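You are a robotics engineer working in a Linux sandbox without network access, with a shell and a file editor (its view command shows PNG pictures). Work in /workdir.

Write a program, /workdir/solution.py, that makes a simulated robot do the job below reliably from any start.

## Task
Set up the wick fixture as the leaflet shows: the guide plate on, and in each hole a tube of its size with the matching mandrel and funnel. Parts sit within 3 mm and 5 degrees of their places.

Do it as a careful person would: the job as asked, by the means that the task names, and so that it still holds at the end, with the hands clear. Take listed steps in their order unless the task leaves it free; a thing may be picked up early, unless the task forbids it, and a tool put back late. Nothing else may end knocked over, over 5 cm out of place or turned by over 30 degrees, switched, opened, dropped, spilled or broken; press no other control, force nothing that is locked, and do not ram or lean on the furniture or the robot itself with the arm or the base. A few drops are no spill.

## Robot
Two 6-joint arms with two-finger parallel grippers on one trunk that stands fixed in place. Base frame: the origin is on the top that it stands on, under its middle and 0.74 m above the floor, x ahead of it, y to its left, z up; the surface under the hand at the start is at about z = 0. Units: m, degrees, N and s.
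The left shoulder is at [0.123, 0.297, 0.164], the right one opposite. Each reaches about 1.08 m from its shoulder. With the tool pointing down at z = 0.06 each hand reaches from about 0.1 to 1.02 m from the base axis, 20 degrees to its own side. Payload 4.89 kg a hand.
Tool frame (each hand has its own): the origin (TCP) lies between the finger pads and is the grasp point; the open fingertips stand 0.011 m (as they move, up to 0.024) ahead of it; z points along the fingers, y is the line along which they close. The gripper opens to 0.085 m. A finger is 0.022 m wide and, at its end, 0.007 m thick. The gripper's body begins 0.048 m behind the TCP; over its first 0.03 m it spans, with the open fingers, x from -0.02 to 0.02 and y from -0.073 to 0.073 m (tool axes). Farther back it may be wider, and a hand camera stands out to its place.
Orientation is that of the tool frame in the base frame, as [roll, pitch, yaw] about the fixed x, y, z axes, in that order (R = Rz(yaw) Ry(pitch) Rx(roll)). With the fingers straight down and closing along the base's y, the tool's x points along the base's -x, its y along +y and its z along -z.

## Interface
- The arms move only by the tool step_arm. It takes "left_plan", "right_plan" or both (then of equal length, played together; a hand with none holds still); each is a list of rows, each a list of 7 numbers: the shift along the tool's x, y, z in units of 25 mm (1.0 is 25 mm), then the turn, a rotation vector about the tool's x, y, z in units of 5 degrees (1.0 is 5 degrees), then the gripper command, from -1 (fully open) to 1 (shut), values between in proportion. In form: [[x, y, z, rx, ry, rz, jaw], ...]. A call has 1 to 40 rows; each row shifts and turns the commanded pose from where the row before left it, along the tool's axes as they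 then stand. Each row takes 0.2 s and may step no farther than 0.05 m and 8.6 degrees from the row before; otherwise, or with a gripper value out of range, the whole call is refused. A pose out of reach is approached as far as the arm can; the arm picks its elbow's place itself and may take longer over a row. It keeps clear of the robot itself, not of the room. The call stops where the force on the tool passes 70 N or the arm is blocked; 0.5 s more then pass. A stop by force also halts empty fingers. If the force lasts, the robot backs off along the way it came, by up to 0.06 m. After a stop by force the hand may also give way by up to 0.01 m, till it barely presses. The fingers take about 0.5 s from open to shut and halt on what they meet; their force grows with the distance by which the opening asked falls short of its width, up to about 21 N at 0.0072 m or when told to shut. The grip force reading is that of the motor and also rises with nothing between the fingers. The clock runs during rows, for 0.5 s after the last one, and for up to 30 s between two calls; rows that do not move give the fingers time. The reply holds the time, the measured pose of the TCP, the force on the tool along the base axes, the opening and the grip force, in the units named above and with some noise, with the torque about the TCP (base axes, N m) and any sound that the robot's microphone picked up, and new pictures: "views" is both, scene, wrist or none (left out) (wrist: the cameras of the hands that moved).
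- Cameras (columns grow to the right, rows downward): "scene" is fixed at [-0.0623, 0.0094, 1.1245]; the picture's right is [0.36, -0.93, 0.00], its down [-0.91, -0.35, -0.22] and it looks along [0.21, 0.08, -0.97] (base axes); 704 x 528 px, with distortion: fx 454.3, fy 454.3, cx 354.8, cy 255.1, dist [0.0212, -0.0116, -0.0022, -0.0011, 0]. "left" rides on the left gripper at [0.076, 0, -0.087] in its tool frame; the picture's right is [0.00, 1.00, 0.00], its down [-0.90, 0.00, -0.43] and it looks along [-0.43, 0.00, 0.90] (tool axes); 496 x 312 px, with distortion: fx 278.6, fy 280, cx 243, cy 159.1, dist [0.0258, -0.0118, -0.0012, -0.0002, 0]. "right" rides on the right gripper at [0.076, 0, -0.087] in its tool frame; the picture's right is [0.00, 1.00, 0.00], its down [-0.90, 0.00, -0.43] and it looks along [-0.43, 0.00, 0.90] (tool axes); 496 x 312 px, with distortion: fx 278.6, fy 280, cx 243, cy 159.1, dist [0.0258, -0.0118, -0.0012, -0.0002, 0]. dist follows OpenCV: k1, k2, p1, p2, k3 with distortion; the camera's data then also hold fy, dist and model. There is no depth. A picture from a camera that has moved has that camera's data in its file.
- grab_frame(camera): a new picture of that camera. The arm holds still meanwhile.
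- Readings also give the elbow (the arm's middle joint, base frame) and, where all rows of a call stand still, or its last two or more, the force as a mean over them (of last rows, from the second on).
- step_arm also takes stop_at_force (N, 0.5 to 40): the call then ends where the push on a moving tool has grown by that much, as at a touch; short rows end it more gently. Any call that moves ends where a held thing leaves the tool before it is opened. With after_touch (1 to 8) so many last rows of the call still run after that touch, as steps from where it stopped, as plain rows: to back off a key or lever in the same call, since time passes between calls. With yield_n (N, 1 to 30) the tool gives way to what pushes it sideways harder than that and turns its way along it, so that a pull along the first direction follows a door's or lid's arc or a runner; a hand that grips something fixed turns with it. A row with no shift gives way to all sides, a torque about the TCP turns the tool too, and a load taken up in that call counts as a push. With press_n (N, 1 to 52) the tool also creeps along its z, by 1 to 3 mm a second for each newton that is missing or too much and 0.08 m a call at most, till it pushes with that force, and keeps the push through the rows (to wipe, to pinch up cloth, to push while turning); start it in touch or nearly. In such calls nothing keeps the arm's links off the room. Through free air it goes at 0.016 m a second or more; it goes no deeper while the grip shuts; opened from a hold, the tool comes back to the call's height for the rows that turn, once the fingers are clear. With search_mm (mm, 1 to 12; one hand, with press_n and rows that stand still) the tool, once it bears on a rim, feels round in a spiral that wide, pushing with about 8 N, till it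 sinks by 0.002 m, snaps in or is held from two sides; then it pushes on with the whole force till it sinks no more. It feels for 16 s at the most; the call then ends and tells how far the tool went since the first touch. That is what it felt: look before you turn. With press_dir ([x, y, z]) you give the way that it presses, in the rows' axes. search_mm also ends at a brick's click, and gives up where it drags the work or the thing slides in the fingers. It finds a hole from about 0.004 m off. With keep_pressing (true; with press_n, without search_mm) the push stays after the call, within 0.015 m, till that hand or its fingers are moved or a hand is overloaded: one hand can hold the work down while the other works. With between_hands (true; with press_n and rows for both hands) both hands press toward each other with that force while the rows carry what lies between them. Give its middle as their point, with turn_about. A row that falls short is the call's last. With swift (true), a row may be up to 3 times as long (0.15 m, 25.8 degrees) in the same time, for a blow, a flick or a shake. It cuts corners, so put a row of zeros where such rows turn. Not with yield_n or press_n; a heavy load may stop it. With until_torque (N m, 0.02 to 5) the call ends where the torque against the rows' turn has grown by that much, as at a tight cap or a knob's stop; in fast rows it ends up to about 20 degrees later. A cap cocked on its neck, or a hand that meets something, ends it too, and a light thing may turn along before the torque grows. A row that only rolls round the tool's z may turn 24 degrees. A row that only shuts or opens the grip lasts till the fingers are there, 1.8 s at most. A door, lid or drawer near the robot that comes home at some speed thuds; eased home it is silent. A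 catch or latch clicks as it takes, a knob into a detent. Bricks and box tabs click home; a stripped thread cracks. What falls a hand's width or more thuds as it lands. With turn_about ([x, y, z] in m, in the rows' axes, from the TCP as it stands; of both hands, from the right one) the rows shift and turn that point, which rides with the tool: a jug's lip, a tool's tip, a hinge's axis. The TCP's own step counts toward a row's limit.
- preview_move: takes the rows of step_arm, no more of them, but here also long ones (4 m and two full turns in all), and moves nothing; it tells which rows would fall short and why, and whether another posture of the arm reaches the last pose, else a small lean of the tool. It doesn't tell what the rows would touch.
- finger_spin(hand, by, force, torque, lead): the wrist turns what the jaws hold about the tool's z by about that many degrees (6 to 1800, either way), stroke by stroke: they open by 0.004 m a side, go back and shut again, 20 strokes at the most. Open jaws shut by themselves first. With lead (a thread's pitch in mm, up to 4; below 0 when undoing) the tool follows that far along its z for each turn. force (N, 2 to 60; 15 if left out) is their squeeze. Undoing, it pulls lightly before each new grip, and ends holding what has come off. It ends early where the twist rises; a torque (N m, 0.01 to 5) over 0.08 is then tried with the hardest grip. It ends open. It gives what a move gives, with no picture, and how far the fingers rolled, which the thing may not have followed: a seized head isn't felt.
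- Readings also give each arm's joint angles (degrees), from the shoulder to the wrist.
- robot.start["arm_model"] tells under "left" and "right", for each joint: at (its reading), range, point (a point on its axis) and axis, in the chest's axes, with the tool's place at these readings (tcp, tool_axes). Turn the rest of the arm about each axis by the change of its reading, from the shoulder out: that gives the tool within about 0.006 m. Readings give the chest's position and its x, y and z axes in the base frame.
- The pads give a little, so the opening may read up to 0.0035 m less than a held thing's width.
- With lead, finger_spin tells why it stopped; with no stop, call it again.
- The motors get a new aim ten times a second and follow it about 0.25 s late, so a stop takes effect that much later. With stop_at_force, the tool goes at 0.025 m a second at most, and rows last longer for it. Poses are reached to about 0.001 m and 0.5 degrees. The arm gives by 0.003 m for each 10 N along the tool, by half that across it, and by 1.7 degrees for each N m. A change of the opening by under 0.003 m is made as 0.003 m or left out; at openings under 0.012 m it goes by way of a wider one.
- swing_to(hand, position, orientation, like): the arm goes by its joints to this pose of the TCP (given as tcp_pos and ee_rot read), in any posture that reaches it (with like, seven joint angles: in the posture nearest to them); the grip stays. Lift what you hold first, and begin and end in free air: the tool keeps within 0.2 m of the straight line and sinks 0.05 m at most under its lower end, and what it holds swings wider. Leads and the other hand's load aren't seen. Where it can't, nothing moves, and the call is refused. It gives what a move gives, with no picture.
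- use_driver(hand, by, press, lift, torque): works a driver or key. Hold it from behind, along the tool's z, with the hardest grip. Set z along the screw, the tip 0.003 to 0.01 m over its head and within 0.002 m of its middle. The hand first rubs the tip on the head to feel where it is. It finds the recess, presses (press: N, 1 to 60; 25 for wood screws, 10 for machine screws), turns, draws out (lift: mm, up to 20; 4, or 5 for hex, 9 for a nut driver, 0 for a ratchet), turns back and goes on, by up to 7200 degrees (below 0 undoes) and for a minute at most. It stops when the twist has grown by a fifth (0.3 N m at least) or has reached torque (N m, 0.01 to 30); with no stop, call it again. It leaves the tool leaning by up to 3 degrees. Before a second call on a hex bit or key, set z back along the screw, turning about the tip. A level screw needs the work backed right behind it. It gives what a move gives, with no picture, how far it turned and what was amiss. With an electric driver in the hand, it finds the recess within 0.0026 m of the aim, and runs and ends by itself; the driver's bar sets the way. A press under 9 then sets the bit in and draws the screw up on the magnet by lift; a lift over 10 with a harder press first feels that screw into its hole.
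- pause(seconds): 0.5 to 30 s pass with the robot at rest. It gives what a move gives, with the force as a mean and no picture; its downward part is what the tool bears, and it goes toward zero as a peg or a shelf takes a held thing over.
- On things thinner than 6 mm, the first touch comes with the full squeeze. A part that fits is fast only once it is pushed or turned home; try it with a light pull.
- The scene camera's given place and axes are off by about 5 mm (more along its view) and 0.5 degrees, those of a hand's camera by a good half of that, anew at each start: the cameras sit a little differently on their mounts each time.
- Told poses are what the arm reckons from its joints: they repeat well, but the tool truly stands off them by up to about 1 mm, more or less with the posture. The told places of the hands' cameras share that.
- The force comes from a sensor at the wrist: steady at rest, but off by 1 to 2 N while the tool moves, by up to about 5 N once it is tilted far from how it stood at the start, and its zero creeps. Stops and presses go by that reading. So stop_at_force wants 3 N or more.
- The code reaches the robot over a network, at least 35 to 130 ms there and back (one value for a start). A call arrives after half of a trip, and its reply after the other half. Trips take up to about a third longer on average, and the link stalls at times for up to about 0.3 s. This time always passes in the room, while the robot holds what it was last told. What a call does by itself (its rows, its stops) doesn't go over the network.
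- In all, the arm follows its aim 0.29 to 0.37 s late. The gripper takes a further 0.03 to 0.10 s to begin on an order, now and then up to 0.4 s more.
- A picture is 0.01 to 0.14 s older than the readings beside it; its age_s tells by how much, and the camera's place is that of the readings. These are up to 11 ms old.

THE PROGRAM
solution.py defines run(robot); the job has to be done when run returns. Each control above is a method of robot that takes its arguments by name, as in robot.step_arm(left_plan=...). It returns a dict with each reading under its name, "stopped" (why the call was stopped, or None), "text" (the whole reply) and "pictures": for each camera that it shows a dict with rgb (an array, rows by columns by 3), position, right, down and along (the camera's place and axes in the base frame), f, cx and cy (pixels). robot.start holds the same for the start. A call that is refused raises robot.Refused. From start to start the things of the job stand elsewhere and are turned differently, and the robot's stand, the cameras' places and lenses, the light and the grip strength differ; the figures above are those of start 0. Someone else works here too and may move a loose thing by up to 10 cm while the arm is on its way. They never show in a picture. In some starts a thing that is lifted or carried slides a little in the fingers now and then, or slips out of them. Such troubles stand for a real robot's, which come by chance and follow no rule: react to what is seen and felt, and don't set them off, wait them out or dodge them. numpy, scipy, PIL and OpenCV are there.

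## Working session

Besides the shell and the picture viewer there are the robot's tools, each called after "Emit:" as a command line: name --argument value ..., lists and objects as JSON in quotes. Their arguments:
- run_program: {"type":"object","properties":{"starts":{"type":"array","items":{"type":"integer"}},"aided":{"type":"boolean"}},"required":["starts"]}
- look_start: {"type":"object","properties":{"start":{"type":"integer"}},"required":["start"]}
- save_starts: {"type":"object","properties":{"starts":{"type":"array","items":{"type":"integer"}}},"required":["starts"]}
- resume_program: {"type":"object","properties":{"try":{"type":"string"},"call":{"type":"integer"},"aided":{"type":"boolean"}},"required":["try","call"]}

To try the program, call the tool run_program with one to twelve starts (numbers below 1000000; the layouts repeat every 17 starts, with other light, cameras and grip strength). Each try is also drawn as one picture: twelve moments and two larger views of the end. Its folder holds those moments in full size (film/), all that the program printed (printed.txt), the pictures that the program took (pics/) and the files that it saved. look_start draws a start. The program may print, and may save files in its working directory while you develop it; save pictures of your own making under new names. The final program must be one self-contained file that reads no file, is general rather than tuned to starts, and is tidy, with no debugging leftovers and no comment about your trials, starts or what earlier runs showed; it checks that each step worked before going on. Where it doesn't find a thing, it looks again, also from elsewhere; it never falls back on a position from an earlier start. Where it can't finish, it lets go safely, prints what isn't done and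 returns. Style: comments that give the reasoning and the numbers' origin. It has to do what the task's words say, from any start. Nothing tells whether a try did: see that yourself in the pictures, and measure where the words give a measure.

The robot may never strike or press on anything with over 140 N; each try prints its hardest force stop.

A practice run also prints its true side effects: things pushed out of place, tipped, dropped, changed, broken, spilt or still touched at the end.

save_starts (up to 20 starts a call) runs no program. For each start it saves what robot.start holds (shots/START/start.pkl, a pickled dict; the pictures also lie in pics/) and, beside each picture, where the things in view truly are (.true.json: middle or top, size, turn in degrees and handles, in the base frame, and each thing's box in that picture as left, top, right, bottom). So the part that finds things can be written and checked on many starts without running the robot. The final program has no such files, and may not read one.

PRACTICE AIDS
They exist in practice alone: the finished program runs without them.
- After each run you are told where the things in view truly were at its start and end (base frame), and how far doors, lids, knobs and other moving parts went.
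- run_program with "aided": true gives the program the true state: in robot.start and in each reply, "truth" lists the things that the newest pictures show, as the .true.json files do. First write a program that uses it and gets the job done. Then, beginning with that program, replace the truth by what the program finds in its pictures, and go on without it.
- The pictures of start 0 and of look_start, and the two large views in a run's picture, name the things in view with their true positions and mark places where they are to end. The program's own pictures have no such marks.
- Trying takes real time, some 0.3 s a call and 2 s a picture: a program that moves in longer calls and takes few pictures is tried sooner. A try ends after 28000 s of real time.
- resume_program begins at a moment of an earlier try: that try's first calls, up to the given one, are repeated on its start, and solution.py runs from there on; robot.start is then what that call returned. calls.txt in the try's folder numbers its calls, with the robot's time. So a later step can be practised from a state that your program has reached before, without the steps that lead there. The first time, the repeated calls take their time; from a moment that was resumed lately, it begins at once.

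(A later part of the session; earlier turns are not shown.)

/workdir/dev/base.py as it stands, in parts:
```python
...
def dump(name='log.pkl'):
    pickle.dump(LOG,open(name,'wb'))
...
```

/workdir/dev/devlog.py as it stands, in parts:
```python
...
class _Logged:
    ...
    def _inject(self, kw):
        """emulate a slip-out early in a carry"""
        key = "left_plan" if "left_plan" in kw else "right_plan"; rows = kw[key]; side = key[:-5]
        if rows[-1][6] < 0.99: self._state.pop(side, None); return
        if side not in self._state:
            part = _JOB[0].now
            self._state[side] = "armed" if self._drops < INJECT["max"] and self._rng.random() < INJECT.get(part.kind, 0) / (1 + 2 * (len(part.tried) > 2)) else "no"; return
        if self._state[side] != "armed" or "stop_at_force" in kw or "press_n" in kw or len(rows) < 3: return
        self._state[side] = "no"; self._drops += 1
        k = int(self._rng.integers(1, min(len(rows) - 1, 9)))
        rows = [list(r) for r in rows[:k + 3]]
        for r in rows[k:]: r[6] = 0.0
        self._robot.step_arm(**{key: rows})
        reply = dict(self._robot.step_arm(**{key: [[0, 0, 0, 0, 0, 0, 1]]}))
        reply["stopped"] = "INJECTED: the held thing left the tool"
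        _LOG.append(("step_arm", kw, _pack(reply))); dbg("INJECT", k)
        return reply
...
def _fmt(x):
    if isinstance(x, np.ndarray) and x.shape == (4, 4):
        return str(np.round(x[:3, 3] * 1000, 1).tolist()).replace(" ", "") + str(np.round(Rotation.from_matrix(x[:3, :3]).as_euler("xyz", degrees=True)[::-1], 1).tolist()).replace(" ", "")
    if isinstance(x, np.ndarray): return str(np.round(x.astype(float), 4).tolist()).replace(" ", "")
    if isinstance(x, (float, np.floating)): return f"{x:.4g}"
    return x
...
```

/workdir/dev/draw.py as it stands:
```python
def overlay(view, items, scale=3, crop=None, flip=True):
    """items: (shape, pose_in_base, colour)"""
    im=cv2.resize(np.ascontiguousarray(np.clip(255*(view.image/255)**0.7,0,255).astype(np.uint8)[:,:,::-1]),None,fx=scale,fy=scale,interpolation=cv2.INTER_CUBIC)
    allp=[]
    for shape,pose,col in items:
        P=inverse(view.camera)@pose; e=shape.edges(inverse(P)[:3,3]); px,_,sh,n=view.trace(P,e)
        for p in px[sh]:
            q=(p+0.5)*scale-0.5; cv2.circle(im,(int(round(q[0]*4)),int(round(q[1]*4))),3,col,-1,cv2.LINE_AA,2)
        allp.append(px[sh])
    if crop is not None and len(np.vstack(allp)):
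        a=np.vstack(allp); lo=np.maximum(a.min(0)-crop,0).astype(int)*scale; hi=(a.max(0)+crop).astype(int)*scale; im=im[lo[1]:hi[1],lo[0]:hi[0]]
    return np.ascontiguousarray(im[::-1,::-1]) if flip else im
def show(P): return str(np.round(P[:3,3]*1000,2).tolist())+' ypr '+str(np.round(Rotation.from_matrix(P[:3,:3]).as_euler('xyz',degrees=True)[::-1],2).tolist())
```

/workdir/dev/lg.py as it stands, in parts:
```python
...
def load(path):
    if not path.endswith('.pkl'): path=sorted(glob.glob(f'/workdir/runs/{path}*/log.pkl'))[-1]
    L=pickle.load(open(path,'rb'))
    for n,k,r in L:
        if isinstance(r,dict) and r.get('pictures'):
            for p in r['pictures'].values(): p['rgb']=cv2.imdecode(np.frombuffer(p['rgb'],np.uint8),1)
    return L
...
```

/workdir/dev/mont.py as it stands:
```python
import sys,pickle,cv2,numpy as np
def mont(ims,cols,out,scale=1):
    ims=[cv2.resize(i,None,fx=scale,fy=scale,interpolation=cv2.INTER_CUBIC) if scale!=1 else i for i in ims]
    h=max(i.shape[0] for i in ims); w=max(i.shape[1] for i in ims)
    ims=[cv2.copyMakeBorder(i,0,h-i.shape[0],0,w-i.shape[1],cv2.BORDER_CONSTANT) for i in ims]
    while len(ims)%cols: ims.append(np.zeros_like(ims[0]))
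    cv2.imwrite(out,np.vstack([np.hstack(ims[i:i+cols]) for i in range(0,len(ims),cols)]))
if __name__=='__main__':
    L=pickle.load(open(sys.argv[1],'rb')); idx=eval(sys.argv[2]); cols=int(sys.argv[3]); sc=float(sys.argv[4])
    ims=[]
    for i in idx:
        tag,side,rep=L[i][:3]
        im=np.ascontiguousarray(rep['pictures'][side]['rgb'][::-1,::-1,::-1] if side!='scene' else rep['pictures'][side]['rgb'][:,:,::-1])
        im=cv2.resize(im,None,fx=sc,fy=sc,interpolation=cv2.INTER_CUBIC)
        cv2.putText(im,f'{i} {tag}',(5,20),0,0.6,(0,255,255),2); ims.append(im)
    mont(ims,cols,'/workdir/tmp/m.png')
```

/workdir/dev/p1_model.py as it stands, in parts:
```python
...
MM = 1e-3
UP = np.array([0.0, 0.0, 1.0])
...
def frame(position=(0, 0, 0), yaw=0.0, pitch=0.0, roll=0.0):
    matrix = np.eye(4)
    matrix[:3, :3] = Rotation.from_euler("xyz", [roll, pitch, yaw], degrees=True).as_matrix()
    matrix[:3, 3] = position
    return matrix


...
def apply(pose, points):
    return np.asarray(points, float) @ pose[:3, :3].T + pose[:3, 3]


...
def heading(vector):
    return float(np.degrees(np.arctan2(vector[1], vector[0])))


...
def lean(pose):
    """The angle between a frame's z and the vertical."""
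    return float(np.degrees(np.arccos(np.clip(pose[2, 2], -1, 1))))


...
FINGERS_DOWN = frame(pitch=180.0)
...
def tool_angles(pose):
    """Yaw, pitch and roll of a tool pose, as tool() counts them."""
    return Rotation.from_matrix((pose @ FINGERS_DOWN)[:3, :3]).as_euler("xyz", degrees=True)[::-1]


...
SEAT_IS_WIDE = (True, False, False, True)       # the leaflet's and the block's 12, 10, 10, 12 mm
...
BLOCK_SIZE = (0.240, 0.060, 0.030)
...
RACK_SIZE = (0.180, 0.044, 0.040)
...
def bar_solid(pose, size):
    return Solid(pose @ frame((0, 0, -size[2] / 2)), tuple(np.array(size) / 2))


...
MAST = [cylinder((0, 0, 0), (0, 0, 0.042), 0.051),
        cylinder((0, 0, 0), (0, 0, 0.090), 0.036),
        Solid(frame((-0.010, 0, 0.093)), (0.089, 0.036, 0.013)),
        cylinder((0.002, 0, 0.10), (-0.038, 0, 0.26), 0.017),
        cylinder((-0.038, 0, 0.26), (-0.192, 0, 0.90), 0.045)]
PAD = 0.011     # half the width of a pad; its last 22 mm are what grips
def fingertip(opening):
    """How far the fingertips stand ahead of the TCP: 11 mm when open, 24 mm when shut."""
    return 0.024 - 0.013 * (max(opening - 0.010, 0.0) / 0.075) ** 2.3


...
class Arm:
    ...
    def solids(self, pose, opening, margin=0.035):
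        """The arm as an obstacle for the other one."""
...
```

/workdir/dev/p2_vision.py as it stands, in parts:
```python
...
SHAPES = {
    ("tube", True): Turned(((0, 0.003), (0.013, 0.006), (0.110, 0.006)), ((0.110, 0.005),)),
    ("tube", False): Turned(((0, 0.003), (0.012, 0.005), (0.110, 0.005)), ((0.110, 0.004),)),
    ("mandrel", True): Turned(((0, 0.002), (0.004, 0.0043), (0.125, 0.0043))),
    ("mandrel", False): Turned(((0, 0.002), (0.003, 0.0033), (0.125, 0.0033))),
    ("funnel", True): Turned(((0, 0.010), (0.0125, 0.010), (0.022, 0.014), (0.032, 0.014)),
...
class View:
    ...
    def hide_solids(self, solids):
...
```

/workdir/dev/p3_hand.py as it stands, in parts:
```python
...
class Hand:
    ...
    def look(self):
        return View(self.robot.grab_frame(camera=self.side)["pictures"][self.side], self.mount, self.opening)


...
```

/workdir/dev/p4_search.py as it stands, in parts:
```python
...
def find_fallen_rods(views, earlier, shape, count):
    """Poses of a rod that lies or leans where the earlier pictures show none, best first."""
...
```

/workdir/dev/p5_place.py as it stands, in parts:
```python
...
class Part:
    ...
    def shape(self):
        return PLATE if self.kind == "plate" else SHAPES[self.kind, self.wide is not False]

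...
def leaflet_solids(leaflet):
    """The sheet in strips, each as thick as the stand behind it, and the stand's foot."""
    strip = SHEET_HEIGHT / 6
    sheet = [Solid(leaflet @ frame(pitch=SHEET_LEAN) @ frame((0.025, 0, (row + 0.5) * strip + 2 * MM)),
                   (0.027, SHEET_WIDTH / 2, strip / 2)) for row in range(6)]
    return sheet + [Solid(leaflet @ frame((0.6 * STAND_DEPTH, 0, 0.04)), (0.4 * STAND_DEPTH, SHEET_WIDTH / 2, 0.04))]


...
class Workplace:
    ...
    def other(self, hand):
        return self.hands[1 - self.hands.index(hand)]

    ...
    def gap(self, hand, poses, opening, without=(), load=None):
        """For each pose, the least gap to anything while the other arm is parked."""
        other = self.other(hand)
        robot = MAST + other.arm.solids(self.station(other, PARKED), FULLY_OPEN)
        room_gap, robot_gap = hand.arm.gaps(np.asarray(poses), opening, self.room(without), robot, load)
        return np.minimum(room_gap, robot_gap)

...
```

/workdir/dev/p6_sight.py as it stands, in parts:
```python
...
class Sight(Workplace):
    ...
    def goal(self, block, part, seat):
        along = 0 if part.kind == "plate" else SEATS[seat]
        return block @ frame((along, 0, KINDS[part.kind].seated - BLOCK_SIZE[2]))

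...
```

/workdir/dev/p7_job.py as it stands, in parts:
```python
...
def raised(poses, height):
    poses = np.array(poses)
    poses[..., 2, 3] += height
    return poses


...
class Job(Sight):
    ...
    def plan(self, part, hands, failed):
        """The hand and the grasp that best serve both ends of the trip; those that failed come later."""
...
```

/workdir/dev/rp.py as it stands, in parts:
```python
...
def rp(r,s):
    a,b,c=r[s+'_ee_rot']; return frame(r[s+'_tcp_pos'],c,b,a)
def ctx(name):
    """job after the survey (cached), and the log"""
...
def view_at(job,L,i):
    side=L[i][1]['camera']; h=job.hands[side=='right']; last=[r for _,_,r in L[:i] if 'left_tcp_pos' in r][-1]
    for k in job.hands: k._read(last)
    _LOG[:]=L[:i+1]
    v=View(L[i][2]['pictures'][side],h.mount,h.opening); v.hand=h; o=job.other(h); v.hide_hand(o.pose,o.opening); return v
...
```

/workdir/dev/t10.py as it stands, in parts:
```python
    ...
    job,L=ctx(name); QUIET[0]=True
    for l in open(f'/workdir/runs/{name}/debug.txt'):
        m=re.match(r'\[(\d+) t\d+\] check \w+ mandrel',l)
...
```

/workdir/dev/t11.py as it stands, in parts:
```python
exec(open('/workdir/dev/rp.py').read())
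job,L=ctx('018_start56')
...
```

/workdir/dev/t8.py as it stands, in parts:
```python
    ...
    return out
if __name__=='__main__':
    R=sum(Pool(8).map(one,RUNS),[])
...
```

Emit:
run_program --starts '[33,34,35,36,37]' --aided true

```text
start 33: the program ran to its end; ended at 399 s after 412 calls; force stops 0; side effects: none; picture: runs/023_start33/film.png
truly, at the start (base frame, m): guide plate middle [0.072, 0.177, 0.005], turned 168.0 degrees; wide copper tube middle [0.35, 0.322, 0.06], turned -90.0 degrees; thick mandrel middle [0.35, -0.193, 0.068], turned -90.0 degrees; wide funnel middle [0.363, -0.054, 0.016], turned -49.0 degrees; narrow copper tube middle [0.35, 0.367, 0.06], turned -90.0 degrees; thin mandrel middle [0.35, -0.284, 0.068], turned -90.0 degrees; narrow funnel middle [0.191, 0.065, 0.016], turned -173.0 degrees; narrow copper tube middle [0.35, 0.232, 0.06], turned -90.0 degrees; thin mandrel middle [0.351, -0.328, 0.068], turned -90.0 degrees; narrow funnel middle [0.281, -0.317, 0.016], turned -80.0 degrees; wide copper tube middle [0.35, 0.277, 0.06], turned -90.0 degrees; thick mandrel middle [0.35, -0.238, 0.068], turned -90.0 degrees; wide funnel middle [0.114, 0.008, 0.016], turned 85.0 degrees; wick leaflet middle [0.52, 0.084, 0.133], turned -94.0 degrees; starter kit leaflet middle [0.851, -0.5, 0.133], turned 90.0 degrees
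truly, at the end (base frame, m): guide plate middle [0.072, 0.177, 0.005], turned 168.0 degrees; wide copper tube middle [0.222, 0.235, 0.006], turned 169.0 degrees; thick mandrel middle [0.3, -0.076, 0.034], turned -160.0 degrees; wide funnel middle [0.363, -0.054, 0.016], turned -49.0 degrees; narrow copper tube middle [0.234, 0.35, 0.005], turned -83.0 degrees; thin mandrel middle [0.353, -0.28, 0.067], turned -105.0 degrees; narrow funnel middle [0.191, 0.065, 0.016], turned -173.0 degrees; narrow copper tube middle [0.412, 0.088, 0.005], turned 3.0 degrees; thin mandrel middle [0.348, -0.328, 0.068], turned -63.0 degrees; narrow funnel middle [0.281, -0.317, 0.016], turned -80.0 degrees; wide copper tube middle [0.395, 0.136, 0.006], turned 148.0 degrees; thick mandrel middle [0.352, -0.237, 0.068], turned -90.0 degrees; wide funnel middle [0.114, 0.008, 0.016], turned 85.0 degrees; wick leaflet middle [0.52, 0.084, 0.133], turned -94.0 degrees
calls 413 pics 108 sim 398.5 cpu 19

start 34: the program ran to its end; ended at 416 s after 413 calls; force stops 0; side effects: none; picture: runs/023_start34/film.png
truly, at the start (base frame, m): guide plate middle [0.229, 0.442, 0.005], turned 104.0 degrees; wide copper tube middle [0.4, 0.473, 0.06], turned -90.0 degrees; thick mandrel middle [0.4, -0.042, 0.068], turned -90.0 degrees; wide funnel middle [0.26, 0.162, 0.016], turned 50.0 degrees; narrow copper tube middle [0.4, 0.517, 0.06], turned -90.0 degrees; thin mandrel middle [0.4, -0.134, 0.068], turned -90.0 degrees; narrow funnel middle [0.247, 0.22, 0.016], turned 139.0 degrees; narrow copper tube middle [0.4, 0.382, 0.06], turned -90.0 degrees; thin mandrel middle [0.401, -0.178, 0.068], turned -90.0 degrees; wide copper tube middle [0.4, 0.428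, 0.06], turned -90.0 degrees; thick mandrel middle [0.4, -0.087, 0.068], turned -90.0 degrees; wide funnel middle [0.326, -0.076, 0.016], turned 112.0 degrees; wick leaflet middle [0.567, 0.169, 0.133], turned -83.0 degrees
truly, at the end (base frame, m): guide plate middle [0.229, 0.442, 0.005], turned 104.0 degrees; wide copper tube middle [0.439, 0.25, 0.006], turned -9.0 degrees; thick mandrel middle [0.23, 0.136, 0.005], turned 180.0 degrees; wide funnel middle [0.214, 0.164, 0.016], turned 54.0 degrees; narrow copper tube middle [0.276, 0.513, 0.005], turned 147.0 degrees; thin mandrel middle [0.402, -0.13, 0.067], turned -90.0 degrees; narrow funnel middle [0.247, 0.22, 0.016], turned 139.0 degrees; narrow copper tube middle [0.459, 0.217, 0.005], turned 7.0 degrees; thin mandrel middle [0.479, -0.117, 0.004], turned 150.0 degrees; narrow funnel middle [0.091, -0.213, 0.016], turned 26.0 degrees; wide copper tube middle [0.493, 0.417, 0.006], turned 73.0 degrees; thick mandrel middle [0.402, -0.09, 0.067], turned -60.0 degrees; wide funnel middle [0.326, -0.076, 0.016], turned 112.0 degrees; wick leaflet middle [0.567, 0.169, 0.133], turned -83.0 degrees
calls 414 pics 108 sim 415.8 cpu 19

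start 35: the program ran to its end; ended at 409 s after 380 calls; force stops 0; side effects: none; picture: runs/023_start35/film.png
truly, at the start (base frame, m): guide plate middle [0.173, 0.247, 0.005], turned 133.0 degrees; wide copper tube middle [0.4, 0.272, 0.06], turned -90.0 degrees; thick mandrel middle [0.4, -0.243, 0.068], turned -90.0 degrees; wide funnel middle [0.256, 0.042, 0.016], turned 47.0 degrees; narrow copper tube middle [0.4, 0.317, 0.06], turned -90.0 degrees; thin mandrel middle [0.4, -0.334, 0.068], turned -90.0 degrees; narrow copper tube middle [0.4, 0.182, 0.06], turned -90.0 degrees; thin mandrel middle [0.401, -0.379, 0.068], turned -90.0 degrees; narrow funnel middle [0.321, -0.408, 0.016], turned 20.0 degrees; wide copper tube middle [0.4, 0.227, 0.06], turned -90.0 degrees; thick mandrel middle [0.4, -0.288, 0.068], turned -90.0 degrees; wide funnel middle [0.579, -0.28, 0.016], turned -96.0 degrees; wick leaflet middle [0.573, 0.029, 0.133], turned -86.0 degrees
truly, at the end (base frame, m): guide plate middle [0.173, 0.247, 0.005], turned 133.0 degrees; wide copper tube middle [0.442, 0.011, 0.006], turned 146.0 degrees; thick mandrel middle [0.4, -0.242, 0.068], turned -90.0 degrees; wide funnel middle [0.256, 0.042, 0.016], turned 47.0 degrees; narrow copper tube middle [0.4, 0.317, 0.06], turned -89.0 degrees; thin mandrel middle [0.402, -0.33, 0.067], turned -80.0 degrees; narrow funnel middle [0.204, -0.263, 0.016], turned -136.0 degrees; narrow copper tube middle [0.416, -0.025, 0.02], turned -86.0 degrees; thin mandrel middle [0.398, -0.378, 0.068], turned -86.0 degrees; narrow funnel middle [0.321, -0.408, 0.016], turned 20.0 degrees; wide copper tube middle [0.487, 0.262, 0.006], turned 131.0 degrees; thick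 mandrel middle [0.402, -0.288, 0.068], turned -90.0 degrees; wick leaflet middle [0.573, 0.029, 0.133], turned -86.0 degrees
calls 381 pics 100 sim 409.2 cpu 18

start 36: the program ran to its end; ended at 390 s after 380 calls; force stops 0; side effects: none; picture: runs/023_start36/film.png
truly, at the start (base frame, m): guide plate middle [0.084, 0.185, 0.005], turned 77.0 degrees; wide copper tube middle [0.3, 0.322, 0.06], turned -90.0 degrees; thick mandrel middle [0.3, -0.193, 0.068], turned -90.0 degrees; narrow copper tube middle [0.3, 0.367, 0.06], turned -90.0 degrees; thin mandrel middle [0.3, -0.284, 0.068], turned -90.0 degrees; narrow funnel middle [0.07, -0.048, 0.016], turned 49.0 degrees; narrow copper tube middle [0.3, 0.232, 0.06], turned -90.0 degrees; thin mandrel middle [0.301, -0.328, 0.068], turned -90.0 degrees; narrow funnel middle [0.441, -0.255, 0.016], turned 2.0 degrees; wide copper tube middle [0.3, 0.277, 0.06], turned -90.0 degrees; thick mandrel middle [0.3, -0.238, 0.068], turned -90.0 degrees; wide funnel middle [0.362, 0.09, 0.016], turned -138.0 degrees; wick leaflet middle [0.494, 0.02, 0.133], turned -90.0 degrees; starter kit leaflet middle [0.801, -0.5, 0.133], turned 90.0 degrees
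truly, at the end (base frame, m): guide plate middle [0.084, 0.185, 0.005], turned 77.0 degrees; wide copper tube middle [0.3, 0.322, 0.06], turned -114.0 degrees; thick mandrel middle [0.302, -0.191, 0.068], turned -87.0 degrees; wide funnel middle [0.196, -0.355, 0.016], turned 39.0 degrees; narrow copper tube middle [0.387, 0.361, 0.005], turned -89.0 degrees; thin mandrel middle [0.299, -0.283, 0.068], turned -70.0 degrees; narrow funnel middle [0.07, -0.048, 0.016], turned 49.0 degrees; narrow copper tube middle [0.352, 0.093, 0.005], turned -145.0 degrees; thin mandrel middle [0.297, -0.325, 0.067], turned -75.0 degrees; narrow funnel middle [0.441, -0.255, 0.016], turned 2.0 degrees; wide copper tube middle [0.311, 0.131, 0.006], turned 18.0 degrees; thick mandrel middle [0.302, -0.235, 0.067], turned -75.0 degrees; wide funnel middle [0.367, 0.098, 0.016], turned -136.0 degrees; wick leaflet middle [0.494, 0.02, 0.133], turned -90.0 degrees
calls 381 pics 100 sim 390.1 cpu 18

start 37: the program ran to its end; ended at 435 s after 410 calls; force stops 0; side effects: none; picture: runs/023_start37/film.png
truly, at the start (base frame, m): guide plate middle [0.053, 0.216, 0.005], turned 62.0 degrees; wide copper tube middle [0.35, 0.222, 0.06], turned -90.0 degrees; thick mandrel middle [0.35, -0.293, 0.068], turned -90.0 degrees; wide funnel middle [0.382, -0.162, 0.016], turned -44.0 degrees; narrow copper tube middle [0.35, 0.267, 0.06], turned -90.0 degrees; thin mandrel middle [0.35, -0.384, 0.068], turned -90.0 degrees; narrow funnel middle [0.097, -0.295, 0.016], turned -16.0 degrees; narrow copper tube middle [0.35, 0.132, 0.06], turned -90.0 degrees; thin mandrel middle [0.351, -0.428, 0.068], turned -90.0 degrees; narrow funnel middle [0.04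, -0.181, 0.016], turned -19.0 degrees; wide copper tube middle [0.35, 0.177, 0.06], turned -90.0 degrees; thick mandrel middle [0.35, -0.338, 0.068], turned -90.0 degrees; wide funnel middle [0.159, -0.06, 0.016], turned 175.0 degrees; wick leaflet middle [0.533, 0.01, 0.133], turned -90.0 degrees
truly, at the end (base frame, m): guide plate middle [0.053, 0.216, 0.005], turned 62.0 degrees; wide copper tube middle [0.35, 0.222, 0.06], turned -89.0 degrees; thick mandrel middle [0.198, -0.097, 0.005], turned -172.0 degrees; wide funnel middle [0.382, -0.162, 0.016], turned -44.0 degrees; narrow copper tube middle [0.144, 0.163, 0.005], turned -5.0 degrees; thin mandrel middle [0.254, -0.378, 0.004], turned -93.0 degrees; narrow funnel middle [0.097, -0.295, 0.016], turned -16.0 degrees; narrow copper tube middle [0.424, -0.052, 0.005], turned -11.0 degrees; thin mandrel middle [0.352, -0.425, 0.067], turned -119.0 degrees; narrow funnel middle [0.04, -0.181, 0.016], turned -19.0 degrees; wide copper tube middle [0.326, 0.045, 0.006], turned 8.0 degrees; thick mandrel middle [0.304, -0.234, 0.023], turned 130.0 degrees; wide funnel middle [0.159, -0.06, 0.016], turned 175.0 degrees; wick leaflet middle [0.533, 0.01, 0.133], turned -90.0 degrees
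calls 411 pics 108 sim 435.1 cpu 19
```

```bash
cd /workdir/dev; cat > drops.py <<'EOF'
# dataset from the drop tests: (job, views, earlier views, kind, wide, true middle, axis heading, tilt, where it was let go)
exec(open('/workdir/dev/rp.py').read())
import re
def dataset(names):
    for name in names:
        job,L=ctx(name); lines=open(f'/workdir/runs/{name}/debug.txt').read().split('\n')
        grabs=[i for i,l in enumerate(L) if l[0]=='grab_frame']
        def views_of(idx):
            vs=[]
            for i in idx:
                v=view_at(job,L,i); h=v.hand; o=job.other(h)
                v.hide_solids(MAST[:4]+h.arm.solids(h.pose,h.opening,0.01)[:5]+o.arm.solids(o.pose,o.opening,0.01)[:-1]+leaflet_solids(job.leaflet))
                vs.append(v)
            return vs
        def truth(idx):
            T=[]
            for i in idx:
                for t in L[i][2]['truth']:
                    if not any(np.linalg.norm(np.subtract(t['centre'],u['centre']))<0.002 for u in T): T.append(t)
            return T
        prev=grabs[:8]; 
        for l in lines:
            m=re.match(r'\[(\d+) t\d+\] DROP (\w+) (\w+) (\d)',l)
            if m: drop=m
            m=re.match(r'\[(\d+) t\d+\] LOOKED',l)
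            if not m: continue
            idx=[i for i in grabs if int(drop[1])<i<=int(m[1])]
            T,T0=truth(idx),truth(prev)
            new=[t for t in T if drop[2] in t['name'] and t['tilt']>10 and not any(np.linalg.norm(np.subtract(t['centre'],u['centre']))<0.004 for u in T0)]
            if new:
                r=L[int(drop[1])][2]; side='left' if 'left_plan' in L[int(drop[1])][1] else 'right'
                yield dict(name=name,call=idx[-1],idx=idx,job=job,L=L,views=views_of(idx),earlier=views_of(prev),kind=drop[2],wide=drop[3]=='True',t=new[0],T=T,at=np.array(r[side+'_tcp_pos']))
            prev=idx
NAMES=[f'023_start{s}' for s in range(33,38)]
if __name__=='__main__':
    for d in dataset(NAMES):
        t=d['t']; print(d['name'],d['call'],d['kind'],d['wide'],t['centre'],t['tilt'],t['yaw'],'from drop',round(np.linalg.norm(t['centre'][:2]-d['at'][:2]),2))
    print(t)
EOF
python drops.py 2>&1 | grep -v Warn
```

```text
023_start33 109 tube False [0.41, 0.088, 0.005] 90 4.0 from drop 0.12
023_start33 196 tube False [0.234, 0.35, 0.005] 90 -83.0 from drop 0.11
023_start33 282 tube True [0.349, 0.171, 0.029] 115 122.0 from drop 0.06
023_start33 369 tube True [0.222, 0.235, 0.006] 90 169.0 from drop 0.13
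023_start33 412 mandrel True [0.3, -0.076, 0.034] 90 -160.0 from drop 0.03
023_start34 111 tube False [0.276, 0.513, 0.005] 90 147.0 from drop 0.16
023_start34 197 tube True [0.493, 0.417, 0.006] 90 73.0 from drop 0.16
023_start34 283 tube False [0.459, 0.217, 0.005] 90 7.0 from drop 0.14
023_start34 327 mandrel True [0.23, 0.136, 0.005] 90 180.0 from drop 0.12
023_start34 370 tube True [0.439, 0.25, 0.006] 90 -9.0 from drop 0.08
023_start34 413 mandrel False [0.479, -0.117, 0.004] 90 150.0 from drop 0.12
023_start35 109 tube True [0.487, 0.262, 0.006] 90 131.0 from drop 0.19
023_start35 195 tube False [0.41, -0.023, 0.021] 70 -89.0 from drop 0.08
023_start35 367 tube True [0.442, 0.011, 0.006] 90 146.0 from drop 0.08
023_start36 108 tube False [0.351, 0.094, 0.005] 90 -139.0 from drop 0.15
023_start36 194 tube False [0.387, 0.361, 0.005] 90 -89.0 from drop 0.16
023_start36 337 tube True [0.311, 0.131, 0.006] 90 18.0 from drop 0.04
023_start37 108 tube False [0.424, -0.052, 0.005] 90 -11.0 from drop 0.12
023_start37 151 mandrel False [0.254, -0.378, 0.004] 90 -93.0 from drop 0.11
023_start37 237 mandrel True [0.198, -0.097, 0.005] 90 -172.0 from drop 0.1
023_start37 281 tube True [0.326, 0.045, 0.006] 90 8.0 from drop 0.03
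023_start37 367 tube False [0.144, 0.163, 0.005] 90 -5.0 from drop 0.19
023_start37 410 mandrel True [0.304, -0.234, 0.023] 71 130.0 from drop 0.05
{'name': 'thick mandrel', 'centre': [0.304, -0.234, 0.023], 'size': [0.009, 0.009, 0.125], 'yaw': 130.0, 'tilt': 71, 'foot_top_z': [-0.003, 0.049]}
```

```bash
cd /workdir/dev; cat > t12.py <<'EOF'
exec(open('/workdir/dev/drops.py').read().split("if __name__")[0])
QUIET[0]=True
for d in dataset(NAMES):
    QUIET[0]=True
    job=d['job']; t=d['t']; c=np.array(t['centre']); shape=SHAPES[d['kind'],d['wide']]
    for v in d['views']+d['earlier']: v.hide_solids([bar_solid(job.block, BLOCK_SIZE)] + [bar_solid(rack, RACK_SIZE) for rack in job.racks])
    out=[]; _d=dbg
    def dbg(*a): out.append(a)
    t0=time.time(); found=find_fallen_rods(d['views'],d['earlier'],shape,3); dt=time.time()-t0
    sc=[s for s,_ in out[-1][1]]; dbg=_d
    print(d['name'][-2:],d['call'],d['kind'][:3],t['tilt'],[(float(s),int(1000*np.linalg.norm(apply(p,shape.length/2*UP)-c)),round(90-lean(p))) for s,p in zip(sc,found)],round(dt))
EOF
python t12.py 2>&1 | grep -v "Warn\|return\|found="
```

```text
33 109 tub 90 [(0.5, 1, 0), (0.49, 2, 0), (0.46, 6, -6), (0.4, 17, -12), (0.39, 28, -30), (0.27, 33, 30)] 25
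33 196 tub 90 [(0.47, 1, 0), (0.44, 2, 0), (0.32, 21, 24), (0.28, 29, 30), (0.25, 33, 0), (0.24, 32, 0)] 24
33 282 tub 115 [(0.67, 14, 12), (0.66, 14, 12), (0.6, 19, 6), (0.59, 18, 12), (0.56, 20, 12), (0.52, 21, 6)] 23
33 369 tub 90 [(0.66, 2, 0), (0.65, 2, 0), (0.58, 199, 0), (0.56, 197, 0), (0.49, 28, -30), (0.34, 203, 6)] 23
33 412 man 90 [(0.4, 12, 30), (0.39, 17, 30), (0.27, 24, 30)] 21
34 111 tub 90 [(0.59, 0, 0), (0.57, 2, 0), (0.5, 6, 0), (0.48, 4, 0), (0.47, 17, -12), (0.47, 16, -6)] 23
34 197 tub 90 [(0.67, 16, -18), (0.67, 16, -18), (0.54, 9, 0), (0.51, 18, -18), (0.45, 35, 6), (0.44, 12, 6)] 23
34 283 tub 90 [(0.44, 11, -12), (0.43, 11, -12), (0.36, 13, 6), (0.36, 9, -6), (0.18, 820, -6)] 22
34 327 man 90 [(0.55, 1, 0), (0.54, 3, 0), (0.51, 25, -24), (0.43, 16, -12), (0.38, 21, 12), (0.28, 34, -6)] 20
34 370 tub 90 [(0.52, 2, 0), (0.52, 1, 0), (0.38, 13, -12), (0.35, 15, -12), (0.16, 68, -12)] 22
34 413 man 90 [(0.33, 2, 0), (0.33, 3, 0), (0.26, 56, 0), (0.26, 23, 0), (0.26, 6, 0), (0.25, 53, 0)] 20
35 109 tub 90 [(0.62, 1, 0), (0.6, 1, 0), (0.49, 14, -6), (0.48, 14, -6), (0.47, 20, 24), (0.43, 26, 30)] 21
35 195 tub 70 [(0.7, 11, -6), (0.7, 16, 0), (0.66, 16, 0), (0.58, 15, -6), (0.53, 16, -6), (0.5, 19, -6)] 23
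35 367 tub 90 [(0.58, 0, 0), (0.57, 4, 6), (0.54, 18, 12), (0.53, 13, 12), (0.43, 18, -12), (0.37, 36, 0)] 23
36 108 tub 90 [(0.53, 0, 0), (0.53, 0, 0), (0.36, 27, -18), (0.36, 28, -30), (0.32, 13, 0), (0.32, 28, -24)] 22
36 194 tub 90 [(0.42, 18, -6), (0.4, 19, -6), (0.36, 6, -6), (0.36, 5, -6), (0.27, 44, -18), (0.26, 58, -18)] 22
36 337 tub 90 [(0.59, 1, 0), (0.59, 1, 0), (0.43, 24, 6), (0.43, 24, 6), (0.35, 352, -6), (0.27, 352, 6)] 23
37 108 tub 90 [(0.5, 9, 12), (0.49, 9, 12), (0.4, 31, -30), (0.4, 30, -30), (0.37, 15, 12), (0.36, 13, 6)] 23
37 151 man 90 [(0.46, 3, 0), (0.45, 8, -6), (0.42, 12, 0), (0.32, 787, 12), (0.22, 48, -24), (0.21, 786, 12)] 21
37 237 man 90 [(0.65, 3, 0), (0.65, 1, 0), (0.61, 29, 30), (0.59, 2, 0), (0.46, 18, 12), (0.43, 36, -30)] 21
37 281 tub 90 [(0.5, 27, -30), (0.47, 27, -30), (0.42, 28, -30), (0.37, 23, -24), (0.32, 24, -12), (0.3, 25, -12)] 23
37 367 tub 90 [(0.53, 1, 0), (0.53, 1, 0), (0.53, 1, 0), (0.43, 25, -18), (0.37, 40, -30), (0.36, 30, -30)] 22
37 410 man 71 [(0.64, 14, 6), (0.64, 14, 6), (0.63, 19, 0), (0.55, 14, 6), (0.55, 11, 30), (0.44, 34, 6)] 20
```

```bash
cd /workdir/dev; cat > t13.py <<'EOF'
# can the planner take the rods where they fell?
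exec(open('/workdir/dev/drops.py').read().split("if __name__")[0])
import pickle,os,copy
c='/workdir/tmp/dropcases.pkl'
if not os.path.exists(c):
    pickle.dump([(d['name'],d['call'],d['kind'],d['wide'],d['t']) for d in dataset(NAMES)],open(c,'wb'))
cases=pickle.load(open(c,'rb'))+[('022_start30',0,'tube',False,dict(centre=[.322,.33,.005],tilt=90,yaw=-151)),('022_start31',0,'tube',True,dict(centre=[.425,.079,.006],tilt=90,yaw=13)),('022_start32',0,'tube',False,dict(centre=[.305,.003,.077],tilt=90,yaw=178))]
J={}
def scene(name,kind,wide,t,flip):
    if name not in J: J[name]=ctx(name)[0]; J[name].base=[(p.kind,p.wide,p.pose) for p in J[name].parts]
    job=J[name]; job.parts=[Part(*p) for p in job.base]
    for p in job.parts:
        if p.kind=='plate': p.pose=job.goal(job.block,p,0); p.seat=0
    tubes=[p for p in job.parts if p.kind=='tube']
    for s,p in enumerate(tubes if kind=='mandrel' else tubes[:2]):
        p.wide=SEAT_IS_WIDE[s]; p.seat=s; p.pose=job.goal(job.block,p,s)
    part=[p for p in job.parts if p.kind==kind and p.seat is None][0]; part.wide=wide
    sh=part.shape; cen=np.array(t['centre'])
    part.pose=frame(cen,t['yaw']+90+180*flip,90)@frame((0,0,-sh.length/2))
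    return job,part
if __name__=='__main__':
  for name,call,kind,wide,t in cases:
    if t['tilt']!=90: continue
    res=[]
    for flip in (0,1):
        job,part=scene(name,kind,wide,t,flip); QUIET[0]=True; t0=time.time()
        try: r=job.plan(part,job.hands,[]); h,g=r[:2]; res.append(f'{h.side[0]} {np.round(tool_angles(g)[:2])} '+(_fmt(r[2]) if len(r)>2 and r[2] is not None else ''))
        except Setback: res.append('--')
        res.append(round(time.time()-t0))
    print(name[-2:],call,kind,t['centre'],t['yaw'],res)
EOF
python t13.py 2>&1 | grep -v "Warn\|return\|found="
```

```text
33 109 tube [0.41, 0.088, 0.005] 4.0 ['--', 0, '--', 0]
33 196 tube [0.234, 0.35, 0.005] -83.0 ['--', 0, '--', 0]
33 369 tube [0.222, 0.235, 0.006] 169.0 ['l [-101.   25.] ', 0, '--', 0]
33 412 mandrel [0.3, -0.076, 0.034] -160.0 ['--', 0, '--', 0]
34 111 tube [0.276, 0.513, 0.005] 147.0 ['--', 0, 'l [57. 25.] ', 0]
34 197 tube [0.493, 0.417, 0.006] 73.0 ['--', 0, '--', 0]
34 283 tube [0.459, 0.217, 0.005] 7.0 ['--', 0, '--', 0]
34 327 mandrel [0.23, 0.136, 0.005] 180.0 ['l [-90.  25.] ', 0, '--', 0]
34 370 tube [0.439, 0.25, 0.006] -9.0 ['--', 0, 'l [-99.  25.] ', 0]
34 413 mandrel [0.479, -0.117, 0.004] 150.0 ['--', 0, '--', 0]
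35 109 tube [0.487, 0.262, 0.006] 131.0 ['--', 0, 'l [41. 25.] ', 0]
35 367 tube [0.442, 0.011, 0.006] 146.0 ['--', 0, '--', 0]
36 108 tube [0.351, 0.094, 0.005] -139.0 ['--', 0, '--', 0]
36 194 tube [0.387, 0.361, 0.005] -89.0 ['l [ 1. 25.] ', 0, '--', 0]
36 337 tube [0.311, 0.131, 0.006] 18.0 ['--', 0, '--', 0]
37 108 tube [0.424, -0.052, 0.005] -11.0 ['--', 0, '--', 0]
37 151 mandrel [0.254, -0.378, 0.004] -93.0 ['--', 0, '--', 0]
37 237 mandrel [0.198, -0.097, 0.005] -172.0 ['--', 0, '--', 0]
37 281 tube [0.326, 0.045, 0.006] 8.0 ['--', 0, '--', 0]
37 367 tube [0.144, 0.163, 0.005] -5.0 ['--', 0, 'l [-95.  25.] ', 0]
30 0 tube [0.322, 0.33, 0.005] -151 ['--', 0, '--', 0]
31 0 tube [0.425, 0.079, 0.006] 13 ['l [103.  25.] ', 0, '--', 0]
32 0 tube [0.305, 0.003, 0.077] 178 ['--', 0, '--', 0]
```

```bash
cd /workdir/dev; cat > t14.py <<'EOF'
# is there any grasp at all for a fallen rod?
exec(open('/workdir/dev/t13.py').read().split("if __name__")[0])
def anyg(job,part,play,rolls=(0,)):
    L=part.shape.length; axis=part.pose[:3,2]; P=[]
    for along,yaw,pitch,roll in itertools.product(np.linspace(0.008,L-0.008,5),heading(axis)+np.array([0,180]),(0,15,-15,30,-25,45,55),rolls):
        corner=PAD*(np.cos(np.radians(pitch))+abs(np.sin(np.radians(pitch))))
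        low=apply(part.pose,along*UP); sgn=np.sign(pitch)
        pads=low.copy(); pads[2]=max(pads[2],corner+MM)
        P.append(frame(pads,yaw,pitch,roll)@FINGERS_DOWN@frame((0,0,PAD-fingertip(part.width))))
    P=np.array(P); best=-1
    for hand in job.hands:
        g=np.min([job.gap(hand,raised(P,h),part.width+2*play,[part]) for h in (0,.02,.04)],axis=0); best=max(best,g.max())
    return round(best*1000)
for name,call,kind,wide,t in cases:
    if t['tilt']!=90: continue
    job,part=scene(name,kind,wide,t,0)
    print(name[-2:],call,kind,t['centre'],t['yaw'],anyg(job,part,.009),anyg(job,part,.004),anyg(job,part,.004,(0,10,-10)),'block',np.round(job.block[:2,3],2),'leaf',_fmt(job.leaflet))
EOF
python t14.py 2>&1 | grep -v "Warn\|return\|found="
```

```text
Traceback (most recent call last):
  File "/workdir/dev/t14.py", line 2, in <module>
    exec(open('/workdir/dev/t13.py').read().split("if __name__")[0])
    ~~~~^^^^^^^^^^^^^^^^^^^^^^^^^^^^^^^^^^^^^^^^^^^^^^^^^^^^^^^^^^^^
  File "<string>", line 2
    exec(open('/workdir/dev/drops.py').read().split("
                                                    ^
SyntaxError: unterminated string literal (detected at line 2)
```

```bash
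cd /workdir/dev; sed -i 's/\.split("if __name__")\[0\]/.split("\\nif __na"+"me__")[0]/' t13.py t14.py; python t14.py 2>&1 | grep -v "Warn\|return\|found="
```

```text
33 109 tube [0.41, 0.088, 0.005] 4.0 -1 0 4 block [0.29 0.02] leaf [424.0,89.0,0.0][-4.0,0.0,0.0]
33 196 tube [0.234, 0.35, 0.005] -83.0 15 14 14 block [0.29 0.02] leaf [424.0,89.0,0.0][-4.0,0.0,0.0]
33 369 tube [0.222, 0.235, 0.006] 169.0 15 15 15 block [0.29 0.02] leaf [424.0,89.0,0.0][-4.0,0.0,0.0]
33 412 mandrel [0.3, -0.076, 0.034] -160.0 14 13 14 block [0.29 0.02] leaf [424.0,89.0,0.0][-4.0,0.0,0.0]
34 111 tube [0.276, 0.513, 0.005] 147.0 15 15 15 block [0.34 0.17] leaf [472.0,155.0,0.0][7.0,0.0,0.0]
34 197 tube [0.493, 0.417, 0.006] 73.0 14 15 15 block [0.34 0.17] leaf [472.0,155.0,0.0][7.0,0.0,0.0]
34 283 tube [0.459, 0.217, 0.005] 7.0 -18 -17 -5 block [0.34 0.17] leaf [472.0,155.0,0.0][7.0,0.0,0.0]
34 327 mandrel [0.23, 0.136, 0.005] 180.0 15 15 15 block [0.34 0.17] leaf [472.0,155.0,0.0][7.0,0.0,0.0]
34 370 tube [0.439, 0.25, 0.006] -9.0 9 11 11 block [0.34 0.17] leaf [472.0,155.0,0.0][7.0,0.0,0.0]
34 413 mandrel [0.479, -0.117, 0.004] 150.0 15 14 14 block [0.34 0.17] leaf [472.0,155.0,0.0][7.0,0.0,0.0]
35 109 tube [0.487, 0.262, 0.006] 131.0 15 15 15 block [ 0.34 -0.03] leaf [478.0,23.0,0.0][3.0,0.0,0.0]
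35 367 tube [0.442, 0.011, 0.006] 146.0 15 15 15 block [ 0.34 -0.03] leaf [478.0,23.0,0.0][3.0,0.0,0.0]
36 108 tube [0.351, 0.094, 0.005] -139.0 15 14 14 block [0.24 0.02] leaf [397.0,17.0,0.0][-1.0,0.0,0.0]
36 194 tube [0.387, 0.361, 0.005] -89.0 15 15 15 block [0.24 0.02] leaf [397.0,17.0,0.0][-1.0,0.0,0.0]
36 337 tube [0.311, 0.131, 0.006] 18.0 6 7 13 block [0.24 0.02] leaf [397.0,17.0,0.0][-1.0,0.0,0.0]
37 108 tube [0.424, -0.052, 0.005] -11.0 -4 -2 1 block [ 0.29 -0.08] leaf [433.0,11.0,0.0][-1.0,0.0,0.0]
37 151 mandrel [0.254, -0.378, 0.004] -93.0 14 14 14 block [ 0.29 -0.08] leaf [433.0,11.0,0.0][-1.0,0.0,0.0]
37 237 mandrel [0.198, -0.097, 0.005] -172.0 12 14 14 block [ 0.29 -0.08] leaf [433.0,11.0,0.0][-1.0,0.0,0.0]
37 281 tube [0.326, 0.045, 0.006] 8.0 13 13 13 block [ 0.29 -0.08] leaf [433.0,11.0,0.0][-1.0,0.0,0.0]
37 367 tube [0.144, 0.163, 0.005] -5.0 15 15 15 block [ 0.29 -0.08] leaf [433.0,11.0,0.0][-1.0,0.0,0.0]
30 0 tube [0.322, 0.33, 0.005] -151 15 14 14 block [0.34 0.07] leaf [478.0,44.0,0.0][5.0,0.0,0.0]
31 0 tube [0.425, 0.079, 0.006] 13 8 12 12 block [0.29 0.07] leaf [442.0,20.0,0.0][-1.0,0.0,0.0]
32 0 tube [0.305, 0.003, 0.077] 178 -4 -4 -4 block [ 0.29 -0.03] leaf [442.0,-37.0,0.0][0.0,0.0,0.0]
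```

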